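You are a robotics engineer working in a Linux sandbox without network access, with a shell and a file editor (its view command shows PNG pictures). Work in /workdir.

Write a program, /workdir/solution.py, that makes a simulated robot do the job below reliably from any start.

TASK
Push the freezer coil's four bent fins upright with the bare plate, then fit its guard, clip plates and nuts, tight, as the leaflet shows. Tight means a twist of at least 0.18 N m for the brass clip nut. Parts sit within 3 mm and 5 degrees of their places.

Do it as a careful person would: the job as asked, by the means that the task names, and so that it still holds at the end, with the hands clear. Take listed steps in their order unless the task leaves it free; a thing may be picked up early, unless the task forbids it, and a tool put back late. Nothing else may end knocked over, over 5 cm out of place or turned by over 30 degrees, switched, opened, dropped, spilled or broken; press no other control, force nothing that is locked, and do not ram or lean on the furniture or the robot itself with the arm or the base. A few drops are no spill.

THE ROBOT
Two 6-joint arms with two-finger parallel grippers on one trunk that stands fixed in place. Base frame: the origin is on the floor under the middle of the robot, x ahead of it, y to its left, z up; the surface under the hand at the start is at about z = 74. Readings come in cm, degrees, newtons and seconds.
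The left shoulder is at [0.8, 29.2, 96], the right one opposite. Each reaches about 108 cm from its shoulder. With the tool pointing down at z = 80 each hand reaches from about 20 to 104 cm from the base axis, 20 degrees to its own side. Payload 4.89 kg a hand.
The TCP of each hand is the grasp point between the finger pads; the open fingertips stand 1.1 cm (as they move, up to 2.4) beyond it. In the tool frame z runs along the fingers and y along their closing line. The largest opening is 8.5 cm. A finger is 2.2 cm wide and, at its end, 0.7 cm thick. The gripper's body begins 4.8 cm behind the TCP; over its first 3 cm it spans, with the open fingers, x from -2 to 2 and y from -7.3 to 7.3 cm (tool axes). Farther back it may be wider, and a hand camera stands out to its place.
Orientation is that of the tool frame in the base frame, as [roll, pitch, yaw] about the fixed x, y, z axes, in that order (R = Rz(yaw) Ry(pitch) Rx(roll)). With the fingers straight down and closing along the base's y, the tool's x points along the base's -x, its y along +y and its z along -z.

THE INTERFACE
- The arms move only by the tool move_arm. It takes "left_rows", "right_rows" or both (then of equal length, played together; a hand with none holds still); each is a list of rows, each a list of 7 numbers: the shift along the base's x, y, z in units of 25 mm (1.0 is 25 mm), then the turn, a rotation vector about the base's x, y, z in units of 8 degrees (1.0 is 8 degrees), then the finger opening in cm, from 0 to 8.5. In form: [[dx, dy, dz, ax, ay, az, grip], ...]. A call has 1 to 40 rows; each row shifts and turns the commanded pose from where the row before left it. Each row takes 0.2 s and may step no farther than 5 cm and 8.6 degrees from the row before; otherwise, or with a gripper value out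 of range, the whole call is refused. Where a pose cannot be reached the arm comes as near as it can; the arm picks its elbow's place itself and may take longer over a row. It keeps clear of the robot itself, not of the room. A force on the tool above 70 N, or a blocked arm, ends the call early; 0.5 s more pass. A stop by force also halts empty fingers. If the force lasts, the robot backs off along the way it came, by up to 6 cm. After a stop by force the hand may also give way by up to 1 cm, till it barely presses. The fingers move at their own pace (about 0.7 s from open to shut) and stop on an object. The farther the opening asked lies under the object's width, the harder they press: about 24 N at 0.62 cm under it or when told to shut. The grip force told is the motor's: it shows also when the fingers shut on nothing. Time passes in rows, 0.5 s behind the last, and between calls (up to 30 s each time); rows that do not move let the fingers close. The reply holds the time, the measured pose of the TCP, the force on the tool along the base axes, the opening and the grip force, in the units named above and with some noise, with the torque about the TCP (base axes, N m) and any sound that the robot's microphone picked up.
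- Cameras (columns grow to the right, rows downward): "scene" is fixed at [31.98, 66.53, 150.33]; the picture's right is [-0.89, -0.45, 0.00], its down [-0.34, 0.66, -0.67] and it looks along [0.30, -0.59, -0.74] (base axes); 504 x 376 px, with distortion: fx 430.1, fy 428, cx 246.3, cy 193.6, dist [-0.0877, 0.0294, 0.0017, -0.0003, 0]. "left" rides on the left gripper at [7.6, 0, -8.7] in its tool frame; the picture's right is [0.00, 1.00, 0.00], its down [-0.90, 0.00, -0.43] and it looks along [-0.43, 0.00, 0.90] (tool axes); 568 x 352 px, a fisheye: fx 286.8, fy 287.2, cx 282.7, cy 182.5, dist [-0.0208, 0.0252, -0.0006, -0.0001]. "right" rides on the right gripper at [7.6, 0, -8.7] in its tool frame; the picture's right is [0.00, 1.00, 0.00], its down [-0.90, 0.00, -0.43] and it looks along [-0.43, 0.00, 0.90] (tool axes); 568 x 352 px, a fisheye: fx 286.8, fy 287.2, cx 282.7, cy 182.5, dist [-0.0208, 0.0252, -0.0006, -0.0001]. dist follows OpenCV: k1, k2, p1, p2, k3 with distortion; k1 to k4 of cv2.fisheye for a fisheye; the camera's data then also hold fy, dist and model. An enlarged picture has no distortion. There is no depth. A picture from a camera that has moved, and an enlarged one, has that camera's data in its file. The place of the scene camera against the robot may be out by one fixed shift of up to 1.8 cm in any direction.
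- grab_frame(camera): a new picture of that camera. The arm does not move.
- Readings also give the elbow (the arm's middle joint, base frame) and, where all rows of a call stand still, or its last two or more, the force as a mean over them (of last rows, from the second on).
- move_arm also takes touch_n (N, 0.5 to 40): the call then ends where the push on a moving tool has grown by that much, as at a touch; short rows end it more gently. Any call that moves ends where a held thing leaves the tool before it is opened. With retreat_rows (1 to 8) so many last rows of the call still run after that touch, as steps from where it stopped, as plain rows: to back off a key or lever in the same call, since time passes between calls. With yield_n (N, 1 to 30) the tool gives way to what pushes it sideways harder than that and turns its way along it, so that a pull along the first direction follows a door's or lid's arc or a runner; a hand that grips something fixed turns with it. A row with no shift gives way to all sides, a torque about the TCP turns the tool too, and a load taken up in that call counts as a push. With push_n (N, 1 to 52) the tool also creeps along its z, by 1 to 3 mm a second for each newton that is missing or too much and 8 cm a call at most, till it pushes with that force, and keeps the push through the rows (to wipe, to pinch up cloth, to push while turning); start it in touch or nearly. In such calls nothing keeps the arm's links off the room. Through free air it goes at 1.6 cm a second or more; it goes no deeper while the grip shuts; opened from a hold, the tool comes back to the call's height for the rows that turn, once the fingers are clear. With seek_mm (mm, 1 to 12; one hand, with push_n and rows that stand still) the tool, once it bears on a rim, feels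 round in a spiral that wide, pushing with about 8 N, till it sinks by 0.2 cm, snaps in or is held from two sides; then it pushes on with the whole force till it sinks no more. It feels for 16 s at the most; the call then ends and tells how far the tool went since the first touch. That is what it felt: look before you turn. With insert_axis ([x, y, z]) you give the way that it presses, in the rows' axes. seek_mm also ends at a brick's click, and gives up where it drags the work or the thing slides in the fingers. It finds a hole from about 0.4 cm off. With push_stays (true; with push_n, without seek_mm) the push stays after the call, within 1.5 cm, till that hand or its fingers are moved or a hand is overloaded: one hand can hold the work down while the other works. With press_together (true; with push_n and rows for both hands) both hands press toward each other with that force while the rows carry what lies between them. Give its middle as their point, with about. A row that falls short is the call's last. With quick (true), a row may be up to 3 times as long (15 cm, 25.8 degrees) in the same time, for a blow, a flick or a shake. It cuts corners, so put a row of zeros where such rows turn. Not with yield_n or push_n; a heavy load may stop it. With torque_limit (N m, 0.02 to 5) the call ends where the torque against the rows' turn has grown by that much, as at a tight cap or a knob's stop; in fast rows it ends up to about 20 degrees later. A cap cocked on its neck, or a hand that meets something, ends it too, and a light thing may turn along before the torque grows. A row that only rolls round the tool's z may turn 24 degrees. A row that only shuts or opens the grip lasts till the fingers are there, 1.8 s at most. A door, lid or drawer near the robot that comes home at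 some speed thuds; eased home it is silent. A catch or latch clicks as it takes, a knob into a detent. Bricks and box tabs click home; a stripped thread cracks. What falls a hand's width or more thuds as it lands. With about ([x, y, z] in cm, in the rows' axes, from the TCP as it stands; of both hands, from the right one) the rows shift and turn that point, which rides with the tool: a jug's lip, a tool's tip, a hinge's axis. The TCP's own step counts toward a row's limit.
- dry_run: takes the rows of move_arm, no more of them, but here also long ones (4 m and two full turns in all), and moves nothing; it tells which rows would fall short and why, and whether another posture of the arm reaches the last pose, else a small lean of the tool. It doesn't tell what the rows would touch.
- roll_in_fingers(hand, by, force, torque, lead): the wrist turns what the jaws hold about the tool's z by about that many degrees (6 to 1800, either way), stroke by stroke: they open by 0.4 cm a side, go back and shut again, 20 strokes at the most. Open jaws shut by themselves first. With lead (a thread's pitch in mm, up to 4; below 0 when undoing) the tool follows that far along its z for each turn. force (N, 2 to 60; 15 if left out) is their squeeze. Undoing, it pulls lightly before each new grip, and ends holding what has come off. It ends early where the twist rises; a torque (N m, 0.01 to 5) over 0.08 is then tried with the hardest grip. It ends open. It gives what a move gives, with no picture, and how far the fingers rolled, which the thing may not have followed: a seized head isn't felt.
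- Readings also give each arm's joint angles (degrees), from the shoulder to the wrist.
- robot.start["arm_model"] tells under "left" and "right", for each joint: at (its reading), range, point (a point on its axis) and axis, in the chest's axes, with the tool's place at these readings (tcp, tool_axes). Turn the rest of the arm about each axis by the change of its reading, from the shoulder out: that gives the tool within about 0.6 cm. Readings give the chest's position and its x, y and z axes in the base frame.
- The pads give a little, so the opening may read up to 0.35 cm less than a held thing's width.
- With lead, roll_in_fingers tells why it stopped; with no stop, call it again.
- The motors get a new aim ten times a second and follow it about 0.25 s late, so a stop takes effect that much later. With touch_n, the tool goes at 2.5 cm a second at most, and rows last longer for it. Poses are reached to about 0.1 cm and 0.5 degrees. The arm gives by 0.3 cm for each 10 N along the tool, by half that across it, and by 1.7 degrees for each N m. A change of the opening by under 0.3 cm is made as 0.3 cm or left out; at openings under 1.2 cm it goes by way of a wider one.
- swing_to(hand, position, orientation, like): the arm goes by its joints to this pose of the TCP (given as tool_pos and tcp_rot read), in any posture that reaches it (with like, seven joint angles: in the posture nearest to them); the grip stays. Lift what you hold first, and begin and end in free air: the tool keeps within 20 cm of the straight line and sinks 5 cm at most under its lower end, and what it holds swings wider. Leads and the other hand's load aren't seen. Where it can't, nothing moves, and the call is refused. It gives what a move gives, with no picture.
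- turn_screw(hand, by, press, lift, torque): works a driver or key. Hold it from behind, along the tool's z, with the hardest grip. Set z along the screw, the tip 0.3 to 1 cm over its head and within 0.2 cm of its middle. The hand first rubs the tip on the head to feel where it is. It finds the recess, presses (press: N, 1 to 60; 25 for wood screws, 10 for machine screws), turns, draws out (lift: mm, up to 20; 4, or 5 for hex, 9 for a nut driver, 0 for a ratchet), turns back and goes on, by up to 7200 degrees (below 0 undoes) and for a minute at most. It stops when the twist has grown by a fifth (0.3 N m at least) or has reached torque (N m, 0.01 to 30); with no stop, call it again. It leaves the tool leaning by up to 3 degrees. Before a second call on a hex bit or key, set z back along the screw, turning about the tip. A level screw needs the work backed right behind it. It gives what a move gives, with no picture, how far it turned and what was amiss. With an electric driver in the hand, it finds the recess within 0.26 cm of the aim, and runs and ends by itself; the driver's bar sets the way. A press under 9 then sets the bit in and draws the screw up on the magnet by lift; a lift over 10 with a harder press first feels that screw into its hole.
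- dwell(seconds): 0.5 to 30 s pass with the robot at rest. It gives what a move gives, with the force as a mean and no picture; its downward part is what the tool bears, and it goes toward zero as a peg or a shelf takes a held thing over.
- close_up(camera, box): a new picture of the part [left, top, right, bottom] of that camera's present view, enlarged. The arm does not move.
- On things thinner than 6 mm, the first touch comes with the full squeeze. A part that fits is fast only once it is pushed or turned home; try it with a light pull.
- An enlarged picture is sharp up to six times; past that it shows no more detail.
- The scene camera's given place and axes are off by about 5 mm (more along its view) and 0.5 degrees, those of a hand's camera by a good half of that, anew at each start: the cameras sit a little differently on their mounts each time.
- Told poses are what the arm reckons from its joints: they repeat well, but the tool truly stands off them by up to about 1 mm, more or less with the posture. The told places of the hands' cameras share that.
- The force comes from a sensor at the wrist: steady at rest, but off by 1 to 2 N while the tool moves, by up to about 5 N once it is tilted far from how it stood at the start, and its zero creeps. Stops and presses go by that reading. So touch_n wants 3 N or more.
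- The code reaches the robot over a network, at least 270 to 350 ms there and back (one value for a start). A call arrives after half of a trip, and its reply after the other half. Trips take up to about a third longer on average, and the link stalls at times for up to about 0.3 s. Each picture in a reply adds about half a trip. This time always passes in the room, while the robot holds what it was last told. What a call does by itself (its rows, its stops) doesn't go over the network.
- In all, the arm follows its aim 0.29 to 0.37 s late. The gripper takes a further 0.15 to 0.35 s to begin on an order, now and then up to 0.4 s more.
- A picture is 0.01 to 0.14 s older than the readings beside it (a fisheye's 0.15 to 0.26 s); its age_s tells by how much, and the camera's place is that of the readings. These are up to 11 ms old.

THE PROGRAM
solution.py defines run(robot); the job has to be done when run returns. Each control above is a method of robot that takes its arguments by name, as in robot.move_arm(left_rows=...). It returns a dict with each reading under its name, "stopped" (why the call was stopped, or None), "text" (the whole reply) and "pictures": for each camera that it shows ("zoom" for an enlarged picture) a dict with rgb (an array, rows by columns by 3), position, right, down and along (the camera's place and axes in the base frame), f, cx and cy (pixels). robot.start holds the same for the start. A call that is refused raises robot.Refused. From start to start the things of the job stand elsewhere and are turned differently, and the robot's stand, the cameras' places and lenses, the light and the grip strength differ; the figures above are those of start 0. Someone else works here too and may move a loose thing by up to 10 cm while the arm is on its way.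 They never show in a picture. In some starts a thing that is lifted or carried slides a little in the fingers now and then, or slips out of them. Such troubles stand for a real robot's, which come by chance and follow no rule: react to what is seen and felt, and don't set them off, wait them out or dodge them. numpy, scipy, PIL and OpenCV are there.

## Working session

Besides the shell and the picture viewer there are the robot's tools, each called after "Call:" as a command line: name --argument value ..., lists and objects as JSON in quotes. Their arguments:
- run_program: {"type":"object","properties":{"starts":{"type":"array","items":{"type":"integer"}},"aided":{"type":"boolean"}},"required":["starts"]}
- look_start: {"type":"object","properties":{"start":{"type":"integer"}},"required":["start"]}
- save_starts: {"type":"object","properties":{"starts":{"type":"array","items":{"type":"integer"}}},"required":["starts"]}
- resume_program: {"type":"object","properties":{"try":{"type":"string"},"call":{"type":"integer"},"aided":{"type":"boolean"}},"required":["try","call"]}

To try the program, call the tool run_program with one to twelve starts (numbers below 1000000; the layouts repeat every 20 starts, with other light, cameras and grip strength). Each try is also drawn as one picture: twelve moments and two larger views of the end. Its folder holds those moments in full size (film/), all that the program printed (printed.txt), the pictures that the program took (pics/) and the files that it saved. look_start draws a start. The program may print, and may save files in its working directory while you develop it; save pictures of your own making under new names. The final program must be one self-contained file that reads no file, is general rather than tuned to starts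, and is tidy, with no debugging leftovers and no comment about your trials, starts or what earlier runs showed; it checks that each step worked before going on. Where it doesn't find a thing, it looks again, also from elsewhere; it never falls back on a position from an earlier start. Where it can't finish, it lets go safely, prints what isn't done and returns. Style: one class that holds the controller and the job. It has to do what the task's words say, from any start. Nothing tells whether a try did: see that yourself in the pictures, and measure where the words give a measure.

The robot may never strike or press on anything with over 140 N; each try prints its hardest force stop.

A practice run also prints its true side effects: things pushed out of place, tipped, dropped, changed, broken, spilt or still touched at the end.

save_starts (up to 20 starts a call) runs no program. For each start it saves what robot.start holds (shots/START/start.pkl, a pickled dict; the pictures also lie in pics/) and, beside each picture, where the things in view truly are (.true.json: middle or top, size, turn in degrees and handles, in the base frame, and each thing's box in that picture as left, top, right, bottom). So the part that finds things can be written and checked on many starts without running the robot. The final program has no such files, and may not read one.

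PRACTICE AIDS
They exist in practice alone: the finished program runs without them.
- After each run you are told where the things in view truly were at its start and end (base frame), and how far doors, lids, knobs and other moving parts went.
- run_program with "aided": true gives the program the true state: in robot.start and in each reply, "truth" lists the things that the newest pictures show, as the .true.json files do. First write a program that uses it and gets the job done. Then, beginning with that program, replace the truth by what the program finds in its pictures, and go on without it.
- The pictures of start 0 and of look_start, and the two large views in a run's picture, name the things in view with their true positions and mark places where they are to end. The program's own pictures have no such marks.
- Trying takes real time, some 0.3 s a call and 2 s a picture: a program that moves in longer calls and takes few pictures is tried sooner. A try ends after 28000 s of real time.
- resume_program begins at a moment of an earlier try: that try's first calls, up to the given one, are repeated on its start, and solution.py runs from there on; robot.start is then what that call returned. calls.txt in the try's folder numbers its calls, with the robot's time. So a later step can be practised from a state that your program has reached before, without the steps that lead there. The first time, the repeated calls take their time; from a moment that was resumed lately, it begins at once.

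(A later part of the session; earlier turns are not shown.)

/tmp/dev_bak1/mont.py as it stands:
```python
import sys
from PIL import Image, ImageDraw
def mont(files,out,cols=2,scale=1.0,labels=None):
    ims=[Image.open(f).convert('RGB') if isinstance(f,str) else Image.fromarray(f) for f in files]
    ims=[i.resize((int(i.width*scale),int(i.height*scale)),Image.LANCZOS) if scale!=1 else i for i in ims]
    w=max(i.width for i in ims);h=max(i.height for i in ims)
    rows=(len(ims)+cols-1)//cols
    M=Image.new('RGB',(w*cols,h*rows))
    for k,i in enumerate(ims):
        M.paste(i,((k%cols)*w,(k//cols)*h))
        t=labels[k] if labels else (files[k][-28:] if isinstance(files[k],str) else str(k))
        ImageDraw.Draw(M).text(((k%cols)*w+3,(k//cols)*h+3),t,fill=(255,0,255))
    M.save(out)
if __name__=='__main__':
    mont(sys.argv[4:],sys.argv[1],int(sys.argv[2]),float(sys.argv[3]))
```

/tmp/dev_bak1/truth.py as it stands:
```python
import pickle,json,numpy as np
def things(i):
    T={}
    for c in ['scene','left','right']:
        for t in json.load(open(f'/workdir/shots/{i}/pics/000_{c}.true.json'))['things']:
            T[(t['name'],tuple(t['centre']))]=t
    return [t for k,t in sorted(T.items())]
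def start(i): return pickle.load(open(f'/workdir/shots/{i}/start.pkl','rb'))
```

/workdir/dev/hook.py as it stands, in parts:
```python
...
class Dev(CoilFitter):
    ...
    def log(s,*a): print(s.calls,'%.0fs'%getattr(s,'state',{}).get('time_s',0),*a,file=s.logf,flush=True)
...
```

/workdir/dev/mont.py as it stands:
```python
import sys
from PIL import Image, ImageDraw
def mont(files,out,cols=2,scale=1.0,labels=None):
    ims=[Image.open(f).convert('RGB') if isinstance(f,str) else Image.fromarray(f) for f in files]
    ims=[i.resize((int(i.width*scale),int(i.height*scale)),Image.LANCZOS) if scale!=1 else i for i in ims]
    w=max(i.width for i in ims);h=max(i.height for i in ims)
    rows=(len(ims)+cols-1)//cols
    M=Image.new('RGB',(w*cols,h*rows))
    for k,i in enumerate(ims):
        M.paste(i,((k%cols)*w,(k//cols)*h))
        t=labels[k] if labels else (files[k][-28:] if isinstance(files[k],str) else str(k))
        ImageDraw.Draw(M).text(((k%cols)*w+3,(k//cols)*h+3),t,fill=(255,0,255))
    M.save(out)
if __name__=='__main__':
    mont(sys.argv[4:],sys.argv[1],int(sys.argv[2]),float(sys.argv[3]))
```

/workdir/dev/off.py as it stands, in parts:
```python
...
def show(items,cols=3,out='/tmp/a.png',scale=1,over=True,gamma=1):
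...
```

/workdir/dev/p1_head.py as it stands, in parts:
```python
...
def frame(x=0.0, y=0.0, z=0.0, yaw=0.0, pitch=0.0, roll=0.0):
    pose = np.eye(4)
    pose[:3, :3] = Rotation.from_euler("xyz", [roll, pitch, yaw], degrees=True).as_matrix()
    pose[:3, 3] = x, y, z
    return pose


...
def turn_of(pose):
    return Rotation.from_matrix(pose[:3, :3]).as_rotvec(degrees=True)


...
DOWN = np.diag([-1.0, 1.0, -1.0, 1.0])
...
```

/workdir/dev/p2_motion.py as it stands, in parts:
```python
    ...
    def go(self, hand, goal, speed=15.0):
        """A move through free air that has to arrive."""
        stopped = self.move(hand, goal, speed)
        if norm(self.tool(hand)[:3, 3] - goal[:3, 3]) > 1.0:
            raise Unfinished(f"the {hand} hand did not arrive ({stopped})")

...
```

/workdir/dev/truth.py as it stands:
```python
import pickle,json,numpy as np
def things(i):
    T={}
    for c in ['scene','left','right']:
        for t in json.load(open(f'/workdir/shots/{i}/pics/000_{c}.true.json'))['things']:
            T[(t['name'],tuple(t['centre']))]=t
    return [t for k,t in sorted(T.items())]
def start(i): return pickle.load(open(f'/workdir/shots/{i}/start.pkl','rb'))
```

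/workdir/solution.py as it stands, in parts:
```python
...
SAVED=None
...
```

```bash
cd /workdir; cat dev/p7_nuts.py dev/p8_job.py dev/hook.py dev/build.sh dev/lg.sh dev/off.py /tmp/full.py /tmp/drop.py
```

```text
    # ---- Finding nuts

    def measure_cast(self, view):
        """Learns the camera's colour cast from what is nearly grey in a picture."""
        colours = view["rgb"][::4, ::4].reshape(-1, 3)
        tints = np.log(colours[(colours.min(1) > 40) & (colours.max(1) < 220)] + 10)
        tints -= tints[:, 1:2]
        for spread in (0.2, 0.15, 0.1, 0.07):
            near = norm(tints - self.cast, axis=1) < spread
            if near.any():
                self.cast = np.median(tints[near], 0)

    def brass_patches(self, view, plane, half, cell, level):
        """The rims of the brass-coloured patches of about a nut's size, as points on a plane."""
        def disc(size):
            return cv2.getStructuringElement(cv2.MORPH_ELLIPSE, (int(size / cell) | 1,) * 2)

        def rims(mask):
            return cv2.findContours(mask, cv2.RETR_EXTERNAL, cv2.CHAIN_APPROX_NONE)[0]

        image, valid = self.plan_view(view, plane, (half, half), cell)
        image = cv2.GaussianBlur(image, (0, 0), 0.8)
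        red, green, blue = (np.log(image + 10) - self.cast).transpose(2, 0, 1)
        brass = green - blue - np.maximum(1.4 * (red - green), 0.55 * (green - red)) > level
        _, labels, stats, _ = cv2.connectedComponentsWithStats(np.uint8((image[..., 1] > 200) & (red < green + 0.12)))
        glare = (stats[labels, cv2.CC_STAT_AREA] * cell ** 2 < 7) & (labels > 0)
        mask = cv2.morphologyEx(np.uint8((brass | glare) & valid), cv2.MORPH_CLOSE, disc(0.1))
        cv2.drawContours(mask, rims(mask), -1, 1, cv2.FILLED)
        patches = []
        for rim in rims(cv2.morphologyEx(mask, cv2.MORPH_OPEN, disc(0.45))):
            sides = np.array(cv2.minAreaRect(rim)[1]) * cell
            left, top, width, height = cv2.boundingRect(rim)
            if 1.2 < sides.min() and 2 < sides.max() < 5 and brass[top:top + height, left:left + width].mean() > 0.04:
                patches.append(carry(plane, np.c_[rim[:, 0] * cell - half, np.zeros(len(rim))]))
        return patches

    def poses_from_rims(self, views, rims):
        """Poses of a nut that may explain its rims in some pictures: the best, that one flipped, and standing."""
        ways = np.array(ring(1, 0, 36))[1:, :2].T
        middle = np.vstack(rims).mean(0)
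        extents = [(self.project(view, rim)[0] @ ways).max(0) for view, rim in zip(views, rims)]
        pixels = [self.project(view, middle)[1] / view["f"] for view in views]

        def misses(step, start):
            hull = carry(start @ nudge(np.r_[step, 0]), NUT_HULL)
            return np.concatenate([((self.project(view, hull)[0] @ ways).max(0) - extent) * pixel
                                   for view, extent, pixel in zip(views, extents, pixels)])

        def solve(start):
            answer = least_squares(misses, np.zeros(5), loss="soft_l1", f_scale=0.03, x_scale=[1, 1, 1, 40, 40],
                                   max_nfev=25, args=(start,))
            return start @ nudge(np.r_[answer.x, 0]), abs(answer.fun).mean()

        nut, miss = min((solve(frame(*middle, yaw, pitch)) for yaw in (0, 90, 180, 270) for pitch in (20, 70, 120)),
                        key=lambda answer: answer[1])
        flipped, flipped_miss = solve(nut @ frame(roll=180))
        return [nut, frame(*nut[:3, 3])] + [flipped] * int(flipped_miss < miss + 0.015)

    def fit_nut_end(self, views, nut):
        """Fits the end of a nut that faces the cameras. A nut that nearly stands is taken to stand."""
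        facing = [(inv(nut) @ view["camera"])[2, 3] for view in views]
        side = np.sign(max(facing, key=abs))
        views = [view for view, height in zip(views, facing) if side * height > 4] or views
        model = NUT_FACE if side > 0 else NUT_BACK
        nut, share = self.fit(views, model, nut, (0.2, 0.2, 0.2, 5, 5, 0.01), (0.3, 0.2, 0.1))
        if tilt_of(nut) < 5:
            return self.fit(views, model, frame(*nut[:3, 3]), (0.1, 0.1, 0.1, 0.01, 0.01, 0.01), (0.1,))
        return nut, share

    def nut_in(self, views, spot):
        """The pose of the nut that two pictures show near a spot, or None."""
        found = [(None, 0.6)]
        for level in (0.16, 0.25, 0.35):
            patches = [self.brass_patches(view, frame(*spot), 4.0, 0.03, level) for view in views]
            if all(patches) and max(share for _, share in found) < 0.9:
                rims = [min(rims, key=lambda rim: norm(rim.mean(0) - spot)) for rims in patches]
                found += [self.fit_nut_end(views, nut) for nut in self.poses_from_rims(views, rims)]
        return max(found, key=lambda answer: answer[1])[0]

    def measure_nut(self, spot):
        """Looks at a spot from two free sides. Returns the pose of the nut there, or None."""
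        def cost(yaw):
            pose = self.within_reach("right", self.view_pose(spot, 29, yaw_of(self.coil["right"]) + yaw, 6, 24))
            sight = np.linspace(spot, carry(pose, CAMERA), 20)[2:]
            return self.awkwardness("right", pose, 4.0) + 2 * self.overlap("right", sight, 1.5)

        yaws = sorted(range(-150, 151, 15), key=cost)
        yaws = yaws[0], next(yaw for yaw in yaws if abs(wrap(yaw - yaws[0])) >= 75)
        points = spot + np.array(rectangle(3.2, 3.2))
        return self.nut_in([self.visit("right", points, 29, yaw, 6, 24, 90) for yaw in yaws], spot)

    def find_nut(self, taken):
        """The pose of a nut that is not on one of the taken studs."""
        coil = self.coil["right"]
        self.set_grip("right", 4.0)
        for x, y in NUT_LOOKOUTS:
            view = self.visit("right", carry(coil @ frame(x, y, -6), rectangle(14, 14)), 34, 0, 0, 8, 95)
            self.measure_cast(view)
            for z in (BOARD_TOP + 1, 1.2):
                for rim in self.brass_patches(view, coil @ frame(x, y, z), 18, 0.08, 0.28):
                    spot = rim.mean(0)
                    place = carry(inv(coil), spot)
                    on_coil = (abs(place[:2]) < (11, 15.5)).all()
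                    fitted = any(norm((place - stud[:3, 3])[:2]) < 2 for stud in taken)
                    if on_coil == (z > 0) and place[0] > -23 and not fitted:
                        nut = self.measure_nut(spot)
                        if nut is not None:
                            return nut
        raise Unfinished("no loose nut was found")

    # ---- Fitting nuts

    def plan_nut(self, nut):
        """How to grip a nut, and where to set it down first if it cannot go straight to a stud."""
        def hold(spin, lean):
            return frame(z=0.3, yaw=spin) @ frame(pitch=lean) @ frame(z=1.45) @ DOWN

        def easiest(place, lean):
            poses = [place @ hold(spin, lean) for spin in range(0, 360, 10)]
            costs = [self.awkwardness("right", pose, 4.0) if pose[2, 2] < -0.3 else np.inf for pose in poses]
            return min(costs), poses[np.argmin(costs)]

        plans = []
        if tilt_of(nut) < 1:
            cost, grasp = easiest(nut, 0)
            plans.append((cost - 1.5, grasp, None))
        for lean in range(-140, 141, 10):
            cost, grasp = easiest(nut, lean)
            for extra, rest in ((0, self.coil["right"] @ NUT_REST), (8, self.coil["right"] @ NUT_SIDE_REST)):
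                if cost < np.inf:
                    rest_cost, release = easiest(rest, lean)
                    plans.append((cost + rest_cost + extra, grasp, release))
        cost, grasp, release = min(plans, key=lambda plan: plan[0])
        self.log("plan", round(cost, 2), "tilt", tilt_of(nut), "at", (inv(self.coil["right"]) @ nut)[:3, 3], "grasp z", grasp[:3, 2], yaw_of(grasp), release is not None and (release[:3, 2], yaw_of(release)))
        return grasp, release

    def take_nut(self, taken):
        """Picks up a nut along its axis; one that lies awkwardly is first stood on a clip plate's pad."""
        nut = self.find_nut(taken)
        for _ in range(4):
            grasp, release = self.plan_nut(nut)
            self.travel("right", grasp @ frame(z=-4), 88.5)
            self.pick("right", nut, grasp, 2.7, 4.0)
            if release is None:
                return
            spot = (release @ self.held)[:3, 3]
            self.travel("right", frame(z=1.2) @ release, 88.5)
            self.move("right", frame(z=-0.4) @ release, 1.0, touch_n=3.5)
            self.release("right", 4.0)
            nut = self.measure_nut(spot)
            if nut is None:
                raise Unfinished("a nut did not stay where it was set down")
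        raise Unfinished("a nut could not be stood upright")

    def start_nut(self, seat):
        """Sets the held nut on the tip of a stud."""
        def over(height):
            tool = seat @ frame(z=height) @ DOWN
            return frame(*carry(seat, (0, 0, height)) - (tool @ self.held)[:3, 3]) @ tool

        self.travel("right", over(1.8), 88.5)
        for height in (1.8, 1.4):
            self.sight_held("right", NUT_FACE, (0.3, 0.1, 0.3, 1, 5, 0.01))
            self.go("right", over(height), 4)
        short = self.lower("right", over(0.6), 0.6)
        self.log("nut short", short)

    def sight_nut(self, seat, height):
        """How high above its seat the right camera sees the nut on a stud, or None."""
        expected = seat @ frame(z=height)
        view = self.look("right", self.corners(expected, NUT_FACE))
        nut, share = self.fit([view], NUT_FACE, expected, (0.03, 0.03, 0.5, 1, 1, 0.01), (0.5, 0.25, 0.1))
        return nut if share > 0.5 else None

    def tighten_nut(self, seat):
        height = 0.6
        for _ in range(8):
            self.state = self.robot.roll_in_fingers(hand="right", by=1080, lead=1.0, torque=TIGHT)
            stopped = self.state["stopped"]
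            self.aim["right"], self.grip["right"], self.held = self.tool("right"), 4.0, None
            nut = self.sight_nut(seat, max(0, height - 0.25))
            if nut is None:
                raise Unfinished("the nut came off its stud")
            height = (inv(seat) @ nut)[2, 3]
            self.log("nut height", height, (inv(seat) @ self.tool("right"))[:3, 3])
            self.go("right", frame(*carry(nut, (0, 0, 1.75)), yaw_of(seat)) @ DOWN, 3)
            if stopped:
                break
        self.set_grip("right", 2.0)
        before = self.tool("right")
        self.play("right", [[0, 0, 0, 0, 0, -0.1, 2.0]] * 30, torque_limit=0.25)
        self.log("twist", turn_of(inv(before) @ self.tool("right")))
        self.play("right", self.rest("right"))
        self.release("right", 4.0)

    def fit_nut(self, number):
        self.check_coil("right")
        seat = self.coil["right"] @ STUDS[number] @ NUT_SEAT
        self.take_nut(STUDS[:number])
        self.start_nut(seat)
        self.tighten_nut(seat)

    # ---- The job

    def persist(self, hand, step, *arguments):
        """Does a step; after a mishap the hand lets go and the step begins again with a fresh look."""
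        for tries_left in reversed(range(5)):
            try:
                return step(*arguments)
            except Unfinished as mishap:
                print("mishap:", mishap, self.calls)
                self.log("MISHAP", mishap)
                self.let_go(hand)
                if not tries_left:
                    raise


# ======== development hooks
import pickle, base64, time
from PIL import Image as _Im
np.set_printoptions(precision=2,suppress=True,linewidth=170)
class Dev(CoilFitter):
    def __init__(s,robot,saved=None):
        s.logf=open('log.txt','w'); s.nv=0; s.calls=0; s.views=[]
        class W:
            def __getattr__(w,k):
                a=getattr(robot,k)
                if k=='Refused' or not callable(a): return a
                def f(**kw):
                    s.calls+=1; r=a(**kw)
                    if k!='close_up' and k!='grab_frame':
                        h=kw.get('hand') or ('left' if 'left_rows' in kw else 'right')
                        opts={a:b for a,b in kw.items() if not a.endswith('_rows') and a!='hand'}
                        extra=[l for l in r['text'].split('\n') if not l.startswith(('time_s','left_','right_','chest','left joints','right joints'))]
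                        if k!='dry_run': s.log('   .',k[:4],h[0],opts or '',np.array(r[h+'_tool_pos']),np.array(r[h+'_tcp_rot']),'F',r[h+'_contact_force'],'T',r[h+'_ft_torque'],'op',r[h+'_opening'],r[h+'_gripper_force'],r['stopped'] or '',extra or '')
                    return r
                return f
        if saved:
            s.__dict__.update(pickle.loads(base64.b64decode(saved))); s.robot=W(); s.state=dict(robot.start)
            for l in s.lens.values(): l['rgb']=np.zeros(l['rgb'],np.uint8)
        else: super().__init__(W())
    def log(s,*a): print(s.calls,'%.0fs'%getattr(s,'state',{}).get('time_s',0),*a,file=s.logf,flush=True)
    def checkpoint(s,name):
        d={k:v for k,v in s.__dict__.items() if k not in('robot','state','logf','views')}
        d['lens']={h:{**{k:l[k] for k in('f','cx','cy')},'rgb':l['rgb'].shape} for h,l in s.lens.items()}
        open(f'ck_{name}.txt','w').write(base64.b64encode(pickle.dumps(d)).decode()); s.log('CHECKPOINT',name)
    def look(s,hand,points=None):
        v=super().look(hand,points); s.nv+=1; v['n']=s.nv
        pickle.dump({**v,'rgb':cv2.imencode('.png',v['rgb'].astype(np.uint8))[1],'mount':s.mount[hand],'coil':s.coil.get(hand)},open(f'v{s.nv:03d}.pkl','wb'))
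        s.log('look',hand,s.nv); return v
    def fit(s,views,model,pose,spread,reaches,calibrate=False):
        P,sh=super().fit(views,model,pose,spread,reaches,calibrate)
        name=([k for k,v in globals().items() if v is model and k.isupper()]+['?'])[0]
        d=inv(pose)@P
        s.log('fit',name,[v['n'] for v in views],'share %.2f'%sh,'at',P[:3,3],'yaw %.2f'%yaw_of(P),'step',d[:3,3],turn_of(d),('mount '+str(s.mount[views[0]['hand']][:3,3])+str(turn_of(s.mount[views[0]['hand']]))) if calibrate else '')
        pickle.dump((name,model,P),open(f'f{views[-1]["n"]:03d}.pkl','ab'))
        return P,sh
    def search(s,view,model,*a,**k):
        r=super().search(view,model,*a,**k)
        s.log('search',view['n'],[(round(float(c),2),np.round(p[:2,3],1).tolist(),round(yaw_of(p))) for c,p in r]); return r
#!/bin/bash
# usage: build.sh experiment.py [checkpoint file]
cd /workdir
{ cat dev/p[0-9]_*.py dev/hook.py; if [ -n "$2" ]; then echo "SAVED='$(cat $2)'"; else echo "SAVED=None"; fi; cat $1; } > solution.py
python3 -m py_compile solution.py
#!/bin/bash
# lg.sh run from to
awk -v a=$2 -v b=$3 '$1>=a&&$1<=b' /workdir/runs/$1/log.txt | grep -v ' look ' | sed 's/stopped in row.*/STOP/; s/ T \[[^]]*\]//; s/  */ /g; s/{.touch_n.: [0-9.]*}/t/' | cut -c1-${4:-150}
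import sys,os; sys.path.insert(0,'/workdir/dev'); os.chdir('/workdir')
import glob,pickle,time
src=''.join(open(f).read() for f in sorted(glob.glob('/workdir/dev/p[0-9]_*.py')))
exec(compile(src,'core','exec'))
from truth import things,start
from mont import mont
np.set_printoptions(precision=2,suppress=True,linewidth=170)
class Fake:
    def __init__(s,st): s.start=st
def startview(F,st,h):
    p=st['pictures'][h];f=250.;c=np.array([360,200.])
    K=np.array([[p['f'],0,p['cx']],[0,p['fy'],p['cy']],[0,0,1]])
    m=cv2.fisheye.initUndistortRectifyMap(K,np.array(p['dist']),np.eye(3),np.array([[f,0,c[0]],[0,f,c[1]],[0,0,1]]),(720,380),cv2.CV_32FC1)
    cam=np.eye(4);cam[:3]=np.column_stack([p[k] for k in('right','down','along','position')]);cam[:3,:3]=Rotation.from_matrix(cam[:3,:3]).as_matrix()
    return dict(hand=h,tool=F.tool(h),opening=8.5,camera=cam,rgb=cv2.remap(p['rgb'],*m,cv2.INTER_LINEAR,borderMode=cv2.BORDER_REPLICATE).astype(np.float32),f=f,centre=c)
def overlay(F,view,model,pose,scale=1,im=None,col=(255,0,255),gamma=1):
    if im is None: im=cv2.resize((255*(view['rgb']/255)**gamma).astype(np.uint8),None,fx=scale,fy=scale,interpolation=cv2.INTER_CUBIC)
    a,b=(((F.project(view,carry(pose,e))[0]+.5)*scale-.5) for e in(model[:,:3],model[:,3:6]))
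    v=F.visible(view,carry(pose,(model[:,:3]+model[:,3:6])/2))
    for p,q,k in zip(a,b,v):
        if k and max(abs(p).max(),abs(q).max())<1e4: cv2.line(im,tuple(((p*.8+q*.2)*16).astype(int)),tuple(((q*.8+p*.2)*16).astype(int)),col,1,cv2.LINE_AA,4)
    return im
def loadview(d,n):
    v=pickle.load(open(f'/workdir/runs/{d}/v{n:03d}.pkl','rb')); v['rgb']=cv2.imdecode(v['rgb'],1).astype(np.float32); return v
def fitter(v=None):
    F=CoilFitter(Fake(start(0)))
    if v is not None: F.mount[v['hand']]=v['mount']
    return F
def fits(d,n):
    out=[]
    try:
        f=open(f'/workdir/runs/{d}/f{n:03d}.pkl','rb')
        while True: out.append(pickle.load(f))
    except (EOFError,FileNotFoundError): return out
def show(items,cols=3,out='/tmp/a.png',scale=1,over=True,gamma=1):
    ims=[]
    for d,n in items:
        v=loadview(d,n);F=fitter(v);im=(255*(v['rgb']/255)**gamma).astype(np.uint8)
        if over:
            last={}
            for name,m,P in fits(d,n): last[name]=(m,P)
            for m,P in last.values(): im=overlay(F,v,m,P,im=im)
        ims.append(im)
    mont(ims,out,cols,scale,[f'{d} {n}' for d,n in items])
def rect(v,plane,half,cell,gamma=1,grid=1):
    im=fitter(v).plan_view(v,plane,half,cell)[0]; im=(255*(im/255)**gamma).astype(np.uint8).copy()
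    if grid:
        xs=np.arange(-(half[0]//grid)*grid,half[0],grid);ys=np.arange(-(half[1]//grid)*grid,half[1],grid)
        for a in xs:
            x=int(round((a+half[0])/cell)); cv2.putText(im,f'{a:g}',(x+1,10),0,.33,(255,0,0))
            for b in ys: cv2.drawMarker(im,(x,int(round((b+half[1])/cell))),(255,0,0),0,3)
        for b in ys: cv2.putText(im,f'{b:g}',(0,int(round((b+half[1])/cell))-1),0,.33,(255,0,0))
    return im

def run(robot):
    s=Dev(robot,SAVED)
    try:
        s.park('right'); s.survey('left'); s.park('left'); s.survey('right'); s.checkpoint('survey')
        s.straighten_fins(); s.park('right'); s.checkpoint('fins')
        s.persist('left',s.fit_guard); s.park('left'); s.checkpoint('guard')
        for k in(0,1): s.persist('right',s.fit_clip,k)
        s.checkpoint('clips')
        for k in(0,1): s.persist('right',s.fit_nut,k); s.checkpoint(f'nut{k}')
        s.park('right'); print('DONE',s.calls,s.state['time_s'])
    except Unfinished as e: print('UNFINISHED',e,s.calls)

def run(robot):
    s=Dev(robot,SAVED)
    seed=int(abs(robot.start['left_tool_pos'][1]*100+robot.start['right_tool_pos'][0]*1000)); rng=np.random.default_rng(seed)
    def drop(h,goals,u,name,speed=15):
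        poses=[s.aim[h].copy()]
        for g in goals: poses+=s.way(h,poses[-1],g,0.2*speed)[1:]
        k=min(len(poses)-1,int(round(u*(len(poses)-1)))+2)
        op=s.opening(h)+1.3
        rows=[[*(b-a)[:3,3]/2.5,*turn_of(b@inv(a))/8,s.grip[h] if i<k-2 else op] for i,(a,b) in enumerate(zip(poses[:k],poses[1:k+1]))]
        s.grip[h]=op; s.play(h,rows+s.rest(h,6)); 
        C=s.coil[h]; p=(inv(C)@s.tool(h))[:3,3]; s.held=None
        s.set_grip(h,8.5 if name!='plate' else 5); s.shift(h,(0,0,6))
        pts=carry(C@frame(p[0],p[1],-3),rectangle(16,16)); n=s.nv+1
        for yaw,pitch,ahead in((0,-10,12),(90,15,22),(-90,15,22),(0,15,22)): s.visit(h,pts,42,yaw,pitch,ahead,102)
        T=[(t['name'][:12],np.round(carry(inv(C),t['centre']),1).tolist(),round(wrap(t['yaw']-yaw_of(C))),t['tilt']) for t in s.state.get('truth',[]) if name in t['name']] 
        s.log('DROP',name,n,np.round(p,1).tolist(),T)
    s.park('right'); s.survey('left'); s.park('left'); s.survey('right')
    h='right';C=s.coil[h]
    for k in(1,0):
      try:
        clip=C@STANDS[k]
        view=s.visit(h,s.corners(clip,CLIP,2),24,0,-10,12,95)
        clip,share=s.fit([view],CLIP,clip,(0.3,0.3,0.2,1,1,3),(0.5,0.25,0.1))
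        if share<.65: continue
        hold=frame(3.35,0,2.25)@DOWN
        s.travel(h,clip@hold@frame(z=-6)); s.set_grip(h,5.6); s.go(h,clip@hold@frame(z=-2))
        s.pick(h,clip,clip@hold,4.4,5.6)
        t=rng.choice([-90,90])
        at=lambda y,z,yaw: C@frame(3,y,z+2.25,yaw)@DOWN
        if k==1 and seed%3==0: drop(h,[at(-26,-1.6,t)],rng.uniform(.2,.8),'clip',8)
        else:
            s.go(h,at(-26,-1.6,t),8); s.go(h,at(-26,3.3,t),8); drop(h,[at(-8,3.3,t)],rng.uniform(0,.7),'clip')
      except Unfinished as e: s.log('U',e); s.let_go(h)
    try:
        s.take_bare_plate(); s.shift(h,(0,0,5))
        drop(h,[C@frame(-2,12.6,2.2)@inv(s.held)],rng.uniform(0,1),'bare')
    except Unfinished as e: s.log('U',e); s.let_go(h)
    s.park(h); h='left';C=s.coil[h]
    try:
        guard=next(s.candidates("left", GUARD, GUARD_LOOKOUTS, np.arange(-90, 90, 2.0), 0.2, 0.6))
        hold = min((frame(z=2.9, yaw=turn) @ DOWN for turn in (90, -90)),key=lambda hold: s.awkwardness("left", guard @ hold, 2.4))
        s.travel("left", guard @ hold @ frame(z=-6), 95); s.set_grip(h,2.4); s.go(h,guard@hold@frame(z=-3)); s.pick(h,guard,guard@hold,.4,2.4)
        seat = min((C @ GUARD_SEAT @ frame(yaw=turn) for turn in (0, 180)),key=lambda seat: abs(yaw_of(seat @ hold) - yaw_of(s.aim["left"])))
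        s.go(h,frame(z=88.5-s.aim[h][2,3])@s.aim[h])
        drop(h,[seat@frame(z=3.5)@hold],rng.uniform(.1,.7),'guard')
    except (Unfinished,StopIteration) as e: s.log('U',e)
```

```bash
cd /workdir; ls runs | tail -12; for d in runs/016_*; do echo $d; grep -E 'DROP| U ' $d/log.txt | cut -c1-260; done
```

```text
015_start57
015_start59
016_start60
016_start61
016_start62
016_start64
016_start65
016_start66
016_start69
016_start70
016_start71
016_start76
runs/016_start60
81 174s DROP clip 18 [2.9, -14.0, 5.5] [('padded clip ', [2.9, -22.9, -4.0], -20, 28), ('padded clip ', [3.0, -23.0, -3.4], -94, 27), ('brass clip n', [13.5, -28.1, -7.0], -46, 0), ('brass clip n', [-14.3, -11.9, -6.1], -163, 0)]
115 258s DROP bare 25 [-5.1, -1.3, 13.4] [('standing bar', [-6.0, -2.6, 4.4], 90, 116)]
145 335s DROP guard 30 [0.5, 22.3, 6.6] [('wire guard', [0.4, 26.4, -2.3], -89, 18)]
runs/016_start61
87 178s DROP clip 18 [3.0, -8.0, 5.5] [('padded clip ', [3.0, -21.5, -3.9], 0, 0), ('padded clip ', [2.9, -10.9, 0.9], -91, 17), ('brass clip n', [8.8, -35.1, -6.2], 127, 0), ('brass clip n', [-15.5, -26.0, -6.2], -5, 0)]
95 194s U the fingers met something on their way to a part
126 269s DROP bare 25 [-5.2, -1.3, 13.4] [('standing bar', [-6.0, -3.5, 4.4], 90, 116)]
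154 337s DROP guard 30 [1.6, 22.9, 6.6] [('wire guard', [1.8, 26.4, -5.5], -150, 1)]
runs/016_start62
84 172s DROP clip 18 [3.0, -21.0, 5.6] [('padded clip ', [3.0, -21.5, -3.9], 0, 0), ('padded clip ', [2.7, -22.8, -3.4], -90, 9), ('brass clip n', [-16.3, -16.8, -6.3], 130, 0), ('brass clip n', [-7.4, -26.0, -6.3], 164, 0)]
92 189s U the fingers met something on their way to a part
125 267s DROP bare 25 [-5.2, -1.4, 13.4] [('standing bar', [-5.7, -2.6, 4.4], 90, 116)]
153 338s DROP guard 30 [-1.6, 17.0, 6.6] [('wire guard', [-1.5, 22.0, -1.2], -120, 21)]
runs/016_start64
81 160s DROP clip 18 [3.1, -28.1, 0.6] [('padded clip ', [3.1, -21.4, -3.9], 0, 0), ('padded clip ', [3.1, -28.4, -3.8], -38, 1), ('brass clip n', [8.4, -34.3, -6.2], -170, 0), ('brass clip n', [-14.8, -13.2, -6.2], -39, 0)]
107 220s DROP clip 23 [3.0, -17.2, 5.5] [('padded clip ', [4.0, -21.5, -3.9], 83, 20), ('padded clip ', [3.2, -36.3, -6.7], -19, 7), ('brass clip n', [8.4, -34.3, -6.2], -170, 0), ('brass clip n', [-14.8, -13.2, -6.2], -39, 0)]
112 231s U the right hand did not arrive (None)
141 296s DROP guard 29 [-1.6, 16.4, 6.6] [('wire guard', [-2.5, 20.2, -0.8], 25, 25)]
runs/016_start65
82 163s DROP clip 18 [3.0, -11.0, 5.6] [('padded clip ', [3.0, -21.6, -3.7], 0, 0), ('padded clip ', [-0.1, -21.9, -3.1], 89, 19), ('brass clip n', [-17.8, 3.0, -6.6], 79, 49), ('brass clip n', [-14.7, -25.4, -6.0], -110, 0)]
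109 226s DROP clip 23 [3.0, -13.9, 5.5] [('padded clip ', [3.5, -20.9, -2.5], 90, 34), ('padded clip ', [3.8, -26.7, -5.7], 172, 20), ('brass clip n', [-17.8, 3.0, -6.6], 79, 49), ('brass clip n', [-14.7, -25.4, -6.0], -110, 0)]
139 296s DROP bare 29 [-6.4, -7.0, 13.4] [('standing bar', [-7.9, -4.8, 0.4], 94, 175)]
167 361s DROP guard 34 [-1.8, 18.4, 6.6] [('wire guard', [-1.5, 21.3, -1.1], -18, 25)]
runs/016_start66
84 171s DROP clip 18 [2.9, -20.0, 5.6] [('padded clip ', [2.9, -21.5, -3.9], 0, 0), ('padded clip ', [2.8, -23.3, -3.4], -90, 10), ('brass clip n', [6.0, -26.6, -6.2], 1, 0), ('brass clip n', [13.0, -32.9, -6.9], -142, 13)]
92 187s U the fingers met something on their way to a part
125 265s DROP bare 25 [-8.4, -15.6, 13.6] [('standing bar', [-0.6, -17.6, -4.4], 1, 158)]
154 336s DROP guard 30 [-0.4, 4.1, 6.5] [('wire guard', [-0.6, 7.0, 1.8], -67, 4)]
runs/016_start69
86 172s DROP clip 18 [3.1, -10.9, 5.5] [('padded clip ', [3.0, -21.5, -3.9], 0, 0), ('padded clip ', [1.8, -15.5, 0.5], -91, 35), ('brass clip n', [-16.7, -2.6, -6.2], 107, 0), ('brass clip n', [-14.2, 2.9, -6.2], 13, 0)]
94 189s U the fingers met something on their way to a part
134 280s DROP bare 27 [-7.7, -12.7, 13.4] [('standing bar', [-3.5, -25.2, -6.8], -5, 178)]
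162 351s DROP guard 32 [-0.8, 5.5, 6.5] [('wire guard', [-1.2, 8.4, 2.1], 91, 5)]
runs/016_start70
85 174s DROP clip 18 [3.0, -11.0, 5.5] [('padded clip ', [3.0, -21.6, -3.8], 0, 0), ('padded clip ', [2.0, -12.8, 0.8], 83, 11), ('brass clip n', [-14.5, -6.8, -6.1], -71, 0), ('brass clip n', [3.8, -25.5, -6.1], -91, 0)]
93 190s U the fingers met something on their way to a part
123 264s U the right hand did not arrive (None)
152 337s DROP guard 29 [-1.4, 13.8, 6.5] [('wire guard', [-1.8, 16.9, 0.7], 108, 28)]
runs/016_start71
81 163s DROP clip 18 [3.0, -19.9, 5.6] [('padded clip ', [3.0, -21.4, -3.8], 0, 0), ('padded clip ', [3.1, -23.1, -3.3], -86, 26), ('brass clip n', [3.7, -35.1, -6.1], 126, 0), ('brass clip n', [-16.8, 0.7, -6.1], -27, 0)]
89 179s U the fingers met something on their way to a part
96 196s U the right hand did not arrive (None)
125 263s DROP guard 25 [-1.0, 10.2, 6.5] [('wire guard', [-1.1, 12.9, 1.8], 48, 6)]
runs/016_start76
80 162s DROP clip 18 [3.1, -27.1, 0.6] [('padded clip ', [3.1, -21.5, -3.9], 0, 0), ('padded clip ', [3.0, -27.4, -3.7], -56, 8), ('brass clip n', [9.2, -35.3, -6.2], 3, 0), ('brass clip n', [-14.3, -12.9, -6.2], -128, 0)]
90 184s U a part was missed or slipped out of the fingers
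98 202s U the right hand did not arrive (None)
112 234s U a part was missed or slipped out of the fingers
```

```bash
cd /workdir; dev/lg.sh 016_start64 104 113 200; echo; dev/lg.sh 016_start70 112 124 200; echo; dev/lg.sh 016_start71 88 97 200; echo;  dev/lg.sh 016_start76 86 113 200
```

```text
104 214s . move r [ 49.96 -7.5 105.97] [-179.8 15. 89.5] F [0.4, 0.0, 1.2] op 8.53 0.0 
106 216s . move r [ 34.06 -23.01 105.96] [-180. 15. 179.5] F [-0.2, 0.2, -0.2] op 8.53 0.0 
107 220s DROP clip 23 [3.0, -17.2, 5.5] [('padded clip ', [4.0, -21.5, -3.9], 83, 20), ('padded clip ', [3.2, -36.3, -6.7], -19, 7), ('brass clip n', [8.4, -34.3, -6.2], -170, 0), ('brass clip n', [-1
108 220s . move r [ 33.91 -27.34 105.96] [-179.9 25.1 129.6] F [-0.1, 0.4, 0.4] op 8.53 0.1 
109 224s . move r [ 33.94 -27.49 95.66] [179.8 25. 129.4] F [-0.3, 0.4, 0.4] op 8.53 0.1 
111 226s . move r [ 33.91 -27.49 102. ] [179.8 25. 129.3] F [-0.2, 0.3, 0.1] op 8.53 0.0 
112 228s . move r [ 33.82 -34.93 102.06] [ 179.7 25. -161.2] F [-1.1, 0.0, -0.8] op 8.53 0.1 ["right hand out of reach, approached as far as the arm can: row 11 (row 11: the arm would meet the robot's
112 231s U the right hand did not arrive (None)
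113 231s . move r [ 33.8 -34.9 102.8] [ 179.7 25. -161.2] F [-0.8, -0.4, -1.1] op 8.53 0.0 ["right hand out of reach, approached as far as the arm can: row 2 (row 2: the arm would meet the robot's bod

112 236s . move r [44.91 17.75 95.08] [-180. -0.1 177.2] F [0.3, 0.2, -0.1] op 8.48 0.0 
113 239s . move r [ 44.92 17.75 101.13] [-180. -0.1 177.2] F [0.5, 0.4, -0.1] op 8.48 0.0 
114 241s . move r [ 44.92 17.76 110.85] [-180. -0.1 177.2] F [0.0, 0.2, -0.3] op 8.48 0.2 
115 244s . move r [ 46.05 14.49 110.89] [-179.9 -10. 177.3] F [0.3, 0.6, -0.4] op 8.48 0.0 
117 245s . move r [ 40.73 -1.04 110.86] [179.9 14.9 -92.9] F [1.2, 0.4, -0.3] op 8.48 0.1 
118 250s . move r [ 40.86 -0.94 105.94] [179.9 14.9 -92.9] F [1.4, 0.3, 0.2] op 8.48 0.0 
120 252s . move r [ 41.09 27.62 105.91] [179.9 15.3 87.2] F [-0.4, -0.6, -0.2] op 8.48 0.0 
121 259s . move r [ 41.05 27.7 105.92] [179.9 15.3 87.3] F [-0.1, -0.5, -0.5] op 8.48 0.1 
123 260s . move r [ 28.08 17.25 105.85] [180. 15.2 163.9] F [0.7, -0.6, 0.1] op 8.48 0.1 ['right hand out of reach, approached as far as the arm can: row 11 (row 11: the arm would meet the other arm; 
123 264s U the right hand did not arrive (None)
124 264s . move r [ 27.97 17.26 107.13] [180. 15.1 163.8] F [0.6, -1.1, 0.2] op 8.48 0.0 ['right hand out of reach, approached as far as the arm can: row 2 (row 2: the arm would meet the other arm; sh

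88 176s . move r [ 49.92 -21.96 81.97] [179.9 -1.4 171.4] F [0.0, 0.2, 0.9] op 5.6 0.2 
89 178s . move r t [ 49.93 -21.95 80.75] [179.9 -1.3 171.4] F [0.0, 0.6, 2.3] op 5.63 1.0 STOP
89 179s U the fingers met something on their way to a part
90 179s . move r [ 50.02 -21.98 88.75] [179.9 -1.4 171.4] F [-0.4, 0.6, 1.0] op 5.6 0.1 
91 182s . move r [ 50. -22.01 102.01] [179.9 -1.4 171.4] F [0.0, 0.3, 0.0] op 5.6 0.1 
92 185s . move r [ 30.18 -22.37 101.98] [-179.8 24.8 121.5] F [0.4, 0.3, 0.2] op 5.6 0.1 
93 188s . move r [ 30.21 -22.27 95.57] [-179.8 24.7 121.5] F [0.2, 0.2, 0.0] op 5.6 0.0 
95 190s . move r [ 30.14 -22.31 101.97] [-179.8 24.7 121.5] F [0.2, -0.1, -0.1] op 5.6 0.1 
96 193s . move r [ 28.95 -30.96 102. ] [-179.9 24.9 -156.9] F [0.8, -0.4, -0.4] op 5.6 0.0 ["right hand out of reach, approached as far as the arm can: row 12 (row 12: the arm would meet the robot's b
96 196s U the right hand did not arrive (None)
97 196s . move r [ 28.83 -31.02 102.76] [-179.9 24.9 -157. ] F [1.6, 0.2, -0.6] op 5.6 0.1 ["right hand out of reach, approached as far as the arm can: row 2 (row 2: the arm would meet the robot's bod

86 172s . move r [ 51.83 -25.32 85.95] [-179.9 -0.8 -178.2] F [0.1, -0.1, 0.2] op 5.64 0.1 
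87 175s . move r [ 51.76 -25.35 82.03] [-179.9 -0.7 -178.2] F [0.1, -0.3, 0.7] op 5.64 0.1 
88 177s . move r t [ 51.85 -25.3 80.22] [-179.8 -0.8 -178.2] F [-0.1, 0.2, 1.5] op 5.64 0.1 STOP
89 179s . move r [ 51.9 -25.28 80.54] [-179.6 -0.6 -178.2] F [-1.4, -0.2, 7.7] op 3.84 0.7 
90 181s . move r [ 51.85 -25.29 82.69] [-179.7 -0.7 -178.2] F [0.2, 0.0, -0.7] op 3.79 0.1 
90 184s U a part was missed or slipped out of the fingers
91 184s . move r [ 51.85 -25.29 82.69] [-179.7 -0.7 -178.2] F [0.4, -0.1, -0.8] op 5.21 0.1 
92 186s . move r [ 51.8 -25.28 90.71] [-179.7 -0.7 -178.2] F [-0.1, 0.1, -0.8] op 5.21 0.0 
93 189s . move r [ 51.83 -25.29 102.03] [-179.7 -0.7 -178.2] F [0.3, 0.0, -0.5] op 5.21 0.0 
94 191s . move r [ 32.5 -29.3 102.03] [-180. 24.7 131.9] F [-0.5, -0.1, 0.2] op 5.21 0.2 
95 195s . move r [ 32.45 -29.25 95.77] [-180. 24.7 131.9] F [-0.6, -0.6, 1.3] op 5.21 0.0 
97 197s . move r [ 32.46 -29.23 102.05] [-180. 24.7 131.9] F [-0.8, -0.5, -0.2] op 5.21 0.0 
98 199s . move r [ 32.74 -35.42 102.06] [ 180. 24.9 -169.8] F [-1.6, 0.3, 0.7] op 5.21 0.0 ["right hand out of reach, approached as far as the arm can: row 9 (row 9: the arm would meet the robot's bod
98 202s U the right hand did not arrive (None)
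99 202s . move r [ 32.73 -35.46 102.38] [-179.9 24.9 -169.8] F [-1.7, 0.9, 0.5] op 5.21 0.0 ["right hand out of reach, approached as far as the arm can: row 1 (row 1: the arm would meet the robot's bo
100 203s . move r [ 32.71 -35.46 110.01] [-179.9 24.9 -169.8] F [-1.6, -0.1, 0.3] op 5.21 0.0 
101 205s . move r [ 39.9 -51.88 110. ] [-179.9 0. 179.9] F [-0.3, 0.2, -0.1] op 5.21 0.0 
102 208s . move r [ 39.95 -51.79 109.97] [-179.9 0. 179.9] F [-0.2, 0.2, 0.1] op 5.21 0.0 
103 209s . move l [ 51.13 27.36 109.98] [ 179.9 -9.9 -177.9] F [0.9, -0.3, -0.4] op 8.52 0.1 
104 212s . move l [ 51.12 27.26 105.18] [ 179.9 -9.8 -177.9] F [0.4, -0.3, 0.1] op 8.52 0.1 
105 214s search 24 [(0.43, [43.0, 31.6], 16), (0.23, [34.9, 29.3], 16), (0.22, [51.3, 33.9], 16), (0.17, [42.3, 24.0], 16)]
105 214s fit GUARD [24] share 1.00 at [43.06 31.63 74.99] yaw 15.22 step [ 0.07 0.01 -0.07] [-0.34 -0.09 -0.8 ] 
106 214s . move l [ 43.07 31.77 105.1 ] [179.9 0.7 105.3] F [0.7, -0.6, 0.0] op 8.52 0.0 
107 219s . move l [43.13 31.79 83.86] [179.8 0.7 105.3] F [0.2, -0.9, -0.3] op 8.52 0.1 
108 222s . move l [43.12 31.78 83.87] [179.9 0.7 105.3] F [0.3, -0.8, -0.1] op 2.45 0.0 
109 225s . move l [42.99 31.67 80.96] [179.9 0.7 105.3] F [1.0, -0.8, -0.1] op 2.45 0.1 
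110 226s . move l t [42.98 31.67 77.92] [179.9 0.7 105.3] F [1.3, -0.4, 0.2] op 2.45 0.0 
111 229s . move l [42.98 31.67 77.92] [179.9 0.7 105.3] F [1.0, -1.1, -0.1] op 0.41 25.6 
112 232s . move l [42.99 31.66 80.41] [179.9 0.7 105.3] F [0.4, -1.0, -0.6] op 0.0 20.7 STOP
112 234s U a part was missed or slipped out of the fingers
```

```bash
cd /workdir; grep -h "out of reach" runs/016_*/log.txt | cut -c1-600 | head -8; grep -h "^112 " runs/016_start76/log.txt | cut -c1-500; grep -rl "dry_run" runs/*/calls.txt | head; grep -h "dry" runs/00*/printed.txt | head -5
```

```text
112 228s    . move r  [ 33.82 -34.93 102.06] [ 179.7   25.  -161.2] F [-1.1, 0.0, -0.8] T [-0.06, -0.23, -0.06] op 8.53 0.1  ["right hand out of reach, approached as far as the arm can: row 11 (row 11: the arm would meet the robot's body; short by 0.8 cm and 7.0 degrees)"]
113 231s    . move r  [ 33.8 -34.9 102.8] [ 179.7   25.  -161.2] F [-0.8, -0.4, -1.1] T [0.01, -0.21, -0.03] op 8.53 0.0  ["right hand out of reach, approached as far as the arm can: row 2 (row 2: the arm would meet the robot's body; short by 1.0 cm and 0.0 degrees)"]
123 260s    . move r  [ 28.08  17.25 105.85] [180.   15.2 163.9] F [0.7, -0.6, 0.1] T [0.13, 0.13, 0.06] op 8.48 0.1  ['right hand out of reach, approached as far as the arm can: row 11 (row 11: the arm would meet the other arm; short by 1.2 cm and 6.0 degrees)']
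124 264s    . move r  [ 27.97  17.26 107.13] [180.   15.1 163.8] F [0.6, -1.1, 0.2] T [0.21, 0.09, 0.07] op 8.48 0.0  ['right hand out of reach, approached as far as the arm can: row 2 (row 2: the arm would meet the other arm; short by 0.7 cm and 0.0 degrees)']
96 193s    . move r  [ 28.95 -30.96 102.  ] [-179.9   24.9 -156.9] F [0.8, -0.4, -0.4] T [0.13, 0.11, 0.02] op 5.6 0.0  ["right hand out of reach, approached as far as the arm can: row 12 (row 12: the arm would meet the robot's body; short by 0.4 cm and 4.0 degrees)"]
97 196s    . move r  [ 28.83 -31.02 102.76] [-179.9   24.9 -157. ] F [1.6, 0.2, -0.6] T [0.05, 0.23, 0.0] op 5.6 0.1  ["right hand out of reach, approached as far as the arm can: row 2 (row 2: the arm would meet the robot's body; short by 1.0 cm and 0.0 degrees)"]
98 199s    . move r  [ 32.74 -35.42 102.06] [ 180.    24.9 -169.8] F [-1.6, 0.3, 0.7] T [-0.08, -0.17, -0.03] op 5.21 0.0  ["right hand out of reach, approached as far as the arm can: row 9 (row 9: the arm would meet the robot's body; short by 0.6 cm and 6.0 degrees)"]
99 202s    . move r  [ 32.73 -35.46 102.38] [-179.9   24.9 -169.8] F [-1.7, 0.9, 0.5] T [-0.13, -0.18, -0.06] op 5.21 0.0  ["right hand out of reach, approached as far as the arm can: row 1 (row 1: the arm would meet the robot's body; short by 0.6 cm and 0.0 degrees)"]
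112 232s    . move l  [42.99 31.66 80.41] [179.9   0.7 105.3] F [0.4, -1.0, -0.6] T [0.14, 0.06, 0.0] op 0.0 20.7 stopped in row 7 (left hand): the held thing left the tool; the commanded pose is now the measured one ['stopped in row 7 (left hand): the held thing left the tool; the commanded pose is now the measured one']
112 234s U a part was missed or slipped out of the fingers
```

```bash
cd /workdir; cat > /tmp/s.py <<'E'
exec(open('/workdir/dev/off.py').read())
show([('016_start60',18),('016_start60',21),('016_start60',25),('016_start60',28),('016_start60',30),('016_start60',31)],cols=3,scale=0.6,over=False)
E
python3 /tmp/s.py; python3 -c "
from PIL import Image; print(Image.open('/tmp/a.png').size)"
```

```text
(1020, 680)
```

View /tmp/a.png

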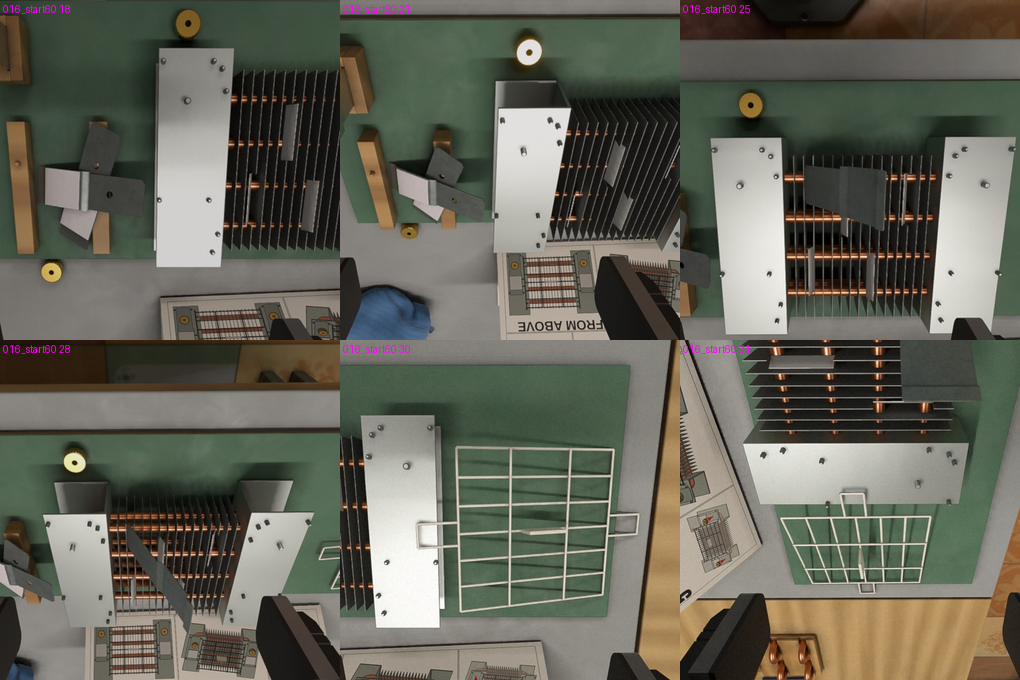

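```bash
cd /workdir; cp -r dev /tmp/dev_bak2; cat > /tmp/map.py <<'E'

import re
def run(robot):
    s=Dev(robot,SAVED)
    s.go('left',frame(40,48,110)@DOWN); s.go('right',frame(50,-20,110)@DOWN)
    h='right';first=True
    for yaw,pitch in((0,0),(90,0),(-90,0),(0,25),(50,25),(-50,25),(90,35),(-90,35),(0,-20),(180,40)):
        for z in(102,112,124,136):
            out=[]
            for y in range(-60,41,10):
                R=frame(yaw=yaw,pitch=-pitch)@DOWN
                def at(x):
                    p=R.copy(); p[:3,3]=np.array([x,y,z])+24.2*R[:3,2]; return p
                a=s.aim[h]; b=at(46)
                way=s.way(h,a,b,100)
                way=[way[i] for i in np.linspace(0,len(way)-1,4).round().astype(int)]
                way+=[at(x) for x in range(45,10,-1)]
                rows=[[*map(float,(q-p)[:3,3]/2.5),*map(float,turn_of(q@inv(p))/8),8.5] for p,q in zip(way,way[1:])]
                r=robot.dry_run(right_rows=rows)
                t=r['text']
                if first: print(list(r.keys()),t); first=False
                s.log(yaw,pitch,z,y,t.replace('\n',' | ')[:400])
E
dev/build.sh /tmp/map.py
```

```text
(no output)
```

Call:
run_program --starts '[4]'

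```text
start 4: the program ran to its end; ended at 159 s after 442 calls; force stops 0; side effects: none; picture: runs/017_start4/film.png
truly, at the start (base frame, cm): wire guard middle [48.1, 23.8, 76.2], turned -1.0 degrees; padded clip plate middle [53.0, -24.3, 78.0], turned -1.0 degrees; padded clip plate middle [52.9, -33.3, 78.0], turned -1.0 degrees; brass clip nut middle [58.2, -37.3, 75.7], turned -171.0 degrees; brass clip nut middle [35.2, -15.9, 75.7], turned -40.0 degrees; second bent freezer fin middle [54.5, -1.5, 80.7], turned to 22.0 degrees (shut 0.0, open 33.0); first bent freezer fin middle [45.9, 1.9, 80.7], turned to 22.0 degrees (shut 0.0, open 33.0); third bent freezer fin middle [47.0, -4.5, 80.7], turned to 22.0 degrees (shut 0.0, open 33.0); freezer coil middle [50.3, -2.8, 78.9], turned -91.0 degrees; fourth bent freezer fin middle [53.8, -8.2, 80.7], turned to 22.0 degrees (shut 0.0, open 33.0); freezer coil leaflet middle [75.8, 1.7, 87.3], turned -89.0 degrees; folded work shirt middle [49.9, -60.2, 76.9], turned -89.0 degrees; folded work shirt middle [51.6, -59.7, 74.9], turned -92.0 degrees; green kit board middle [47.8, -2.8, 76.2], turned -91.0 degrees; standing bare plate middle [38.4, -32.8, 82.1], turned 89.0 degrees; blue work shirt middle [93.2, -44.4, 77.5], its own corners (two of the hem, then the upper outer ends) [[96.4, -30.6, 74.2], [95.0, -52.8, 74.1], [99.6, -45.4, 74.2], [92.5, -35.7, 77.9]], the middle of its top edge [98.1, -41.1, 76.6], 15% lying open
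truly, at the end (base frame, cm): wire guard middle [48.1, 23.8, 76.2], turned -1.0 degrees; padded clip plate middle [53.0, -24.3, 78.0], turned -1.0 degrees; padded clip plate middle [52.9, -33.3, 78.0], turned -1.0 degrees; brass clip nut middle [58.2, -37.3, 75.7], turned -171.0 degrees; brass clip nut middle [35.2, -15.9, 75.7], turned -40.0 degrees; fourth bent freezer fin middle [53.8, -8.2, 80.7], turned to 22.0 degrees (shut 0.0, open 33.0); standing bare plate middle [38.4, -32.8, 82.1], turned 89.0 degrees; third bent freezer fin middle [47.0, -4.5, 80.7], turned to 22.0 degrees (shut 0.0, open 33.0); second bent freezer fin middle [54.5, -1.5, 80.7], turned to 22.0 degrees (shut 0.0, open 33.0); freezer coil middle [50.3, -2.8, 78.9], turned -91.0 degrees; first bent freezer fin middle [45.9, 1.9, 80.7], turned to 22.0 degrees (shut 0.0, open 33.0); green kit board middle [47.8, -2.8, 76.2], turned -91.0 degrees; short return bend middle [64.0, 50.7, 76.7], turned -91.0 degrees; short return bend middle [64.1, 58.3, 76.7], turned -91.0 degrees; freezer coil leaflet middle [75.8, 1.7, 87.3], turned -89.0 degrees; short return bend middle [69.5, 50.7, 76.7], turned -91.0 degrees
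truly, parts that move: second bent freezer fin turns from 0 (shut) to 33 (open) degrees: 22 at the start, 22 to 22 on the way, 22 at the end; first bent freezer fin turns from 0 (shut) to 33 (open) degrees: 22 at the start, 22 to 22 on the way, 22 at the end; third bent freezer fin turns from 0 (shut) to 33 (open) degrees: 22 at the start, 22 to 22 on the way, 22 at the end; fourth bent freezer fin turns from 0 (shut) to 33 (open) degrees: 22 at the start, 22 to 22 on the way, 22 at the end
['stopped', 'text', 'right hand would fall short', 'pictures'] right hand would fall short: row 24, 25, 26, 27, 28, 29, 30, 31, 32, 33, 34, 35, 36, 37, 38 (row 24: the arm would meet the robot's body; short by 1.3 cm and 0.0 degrees; no clear posture reaches the last pose from here)
```

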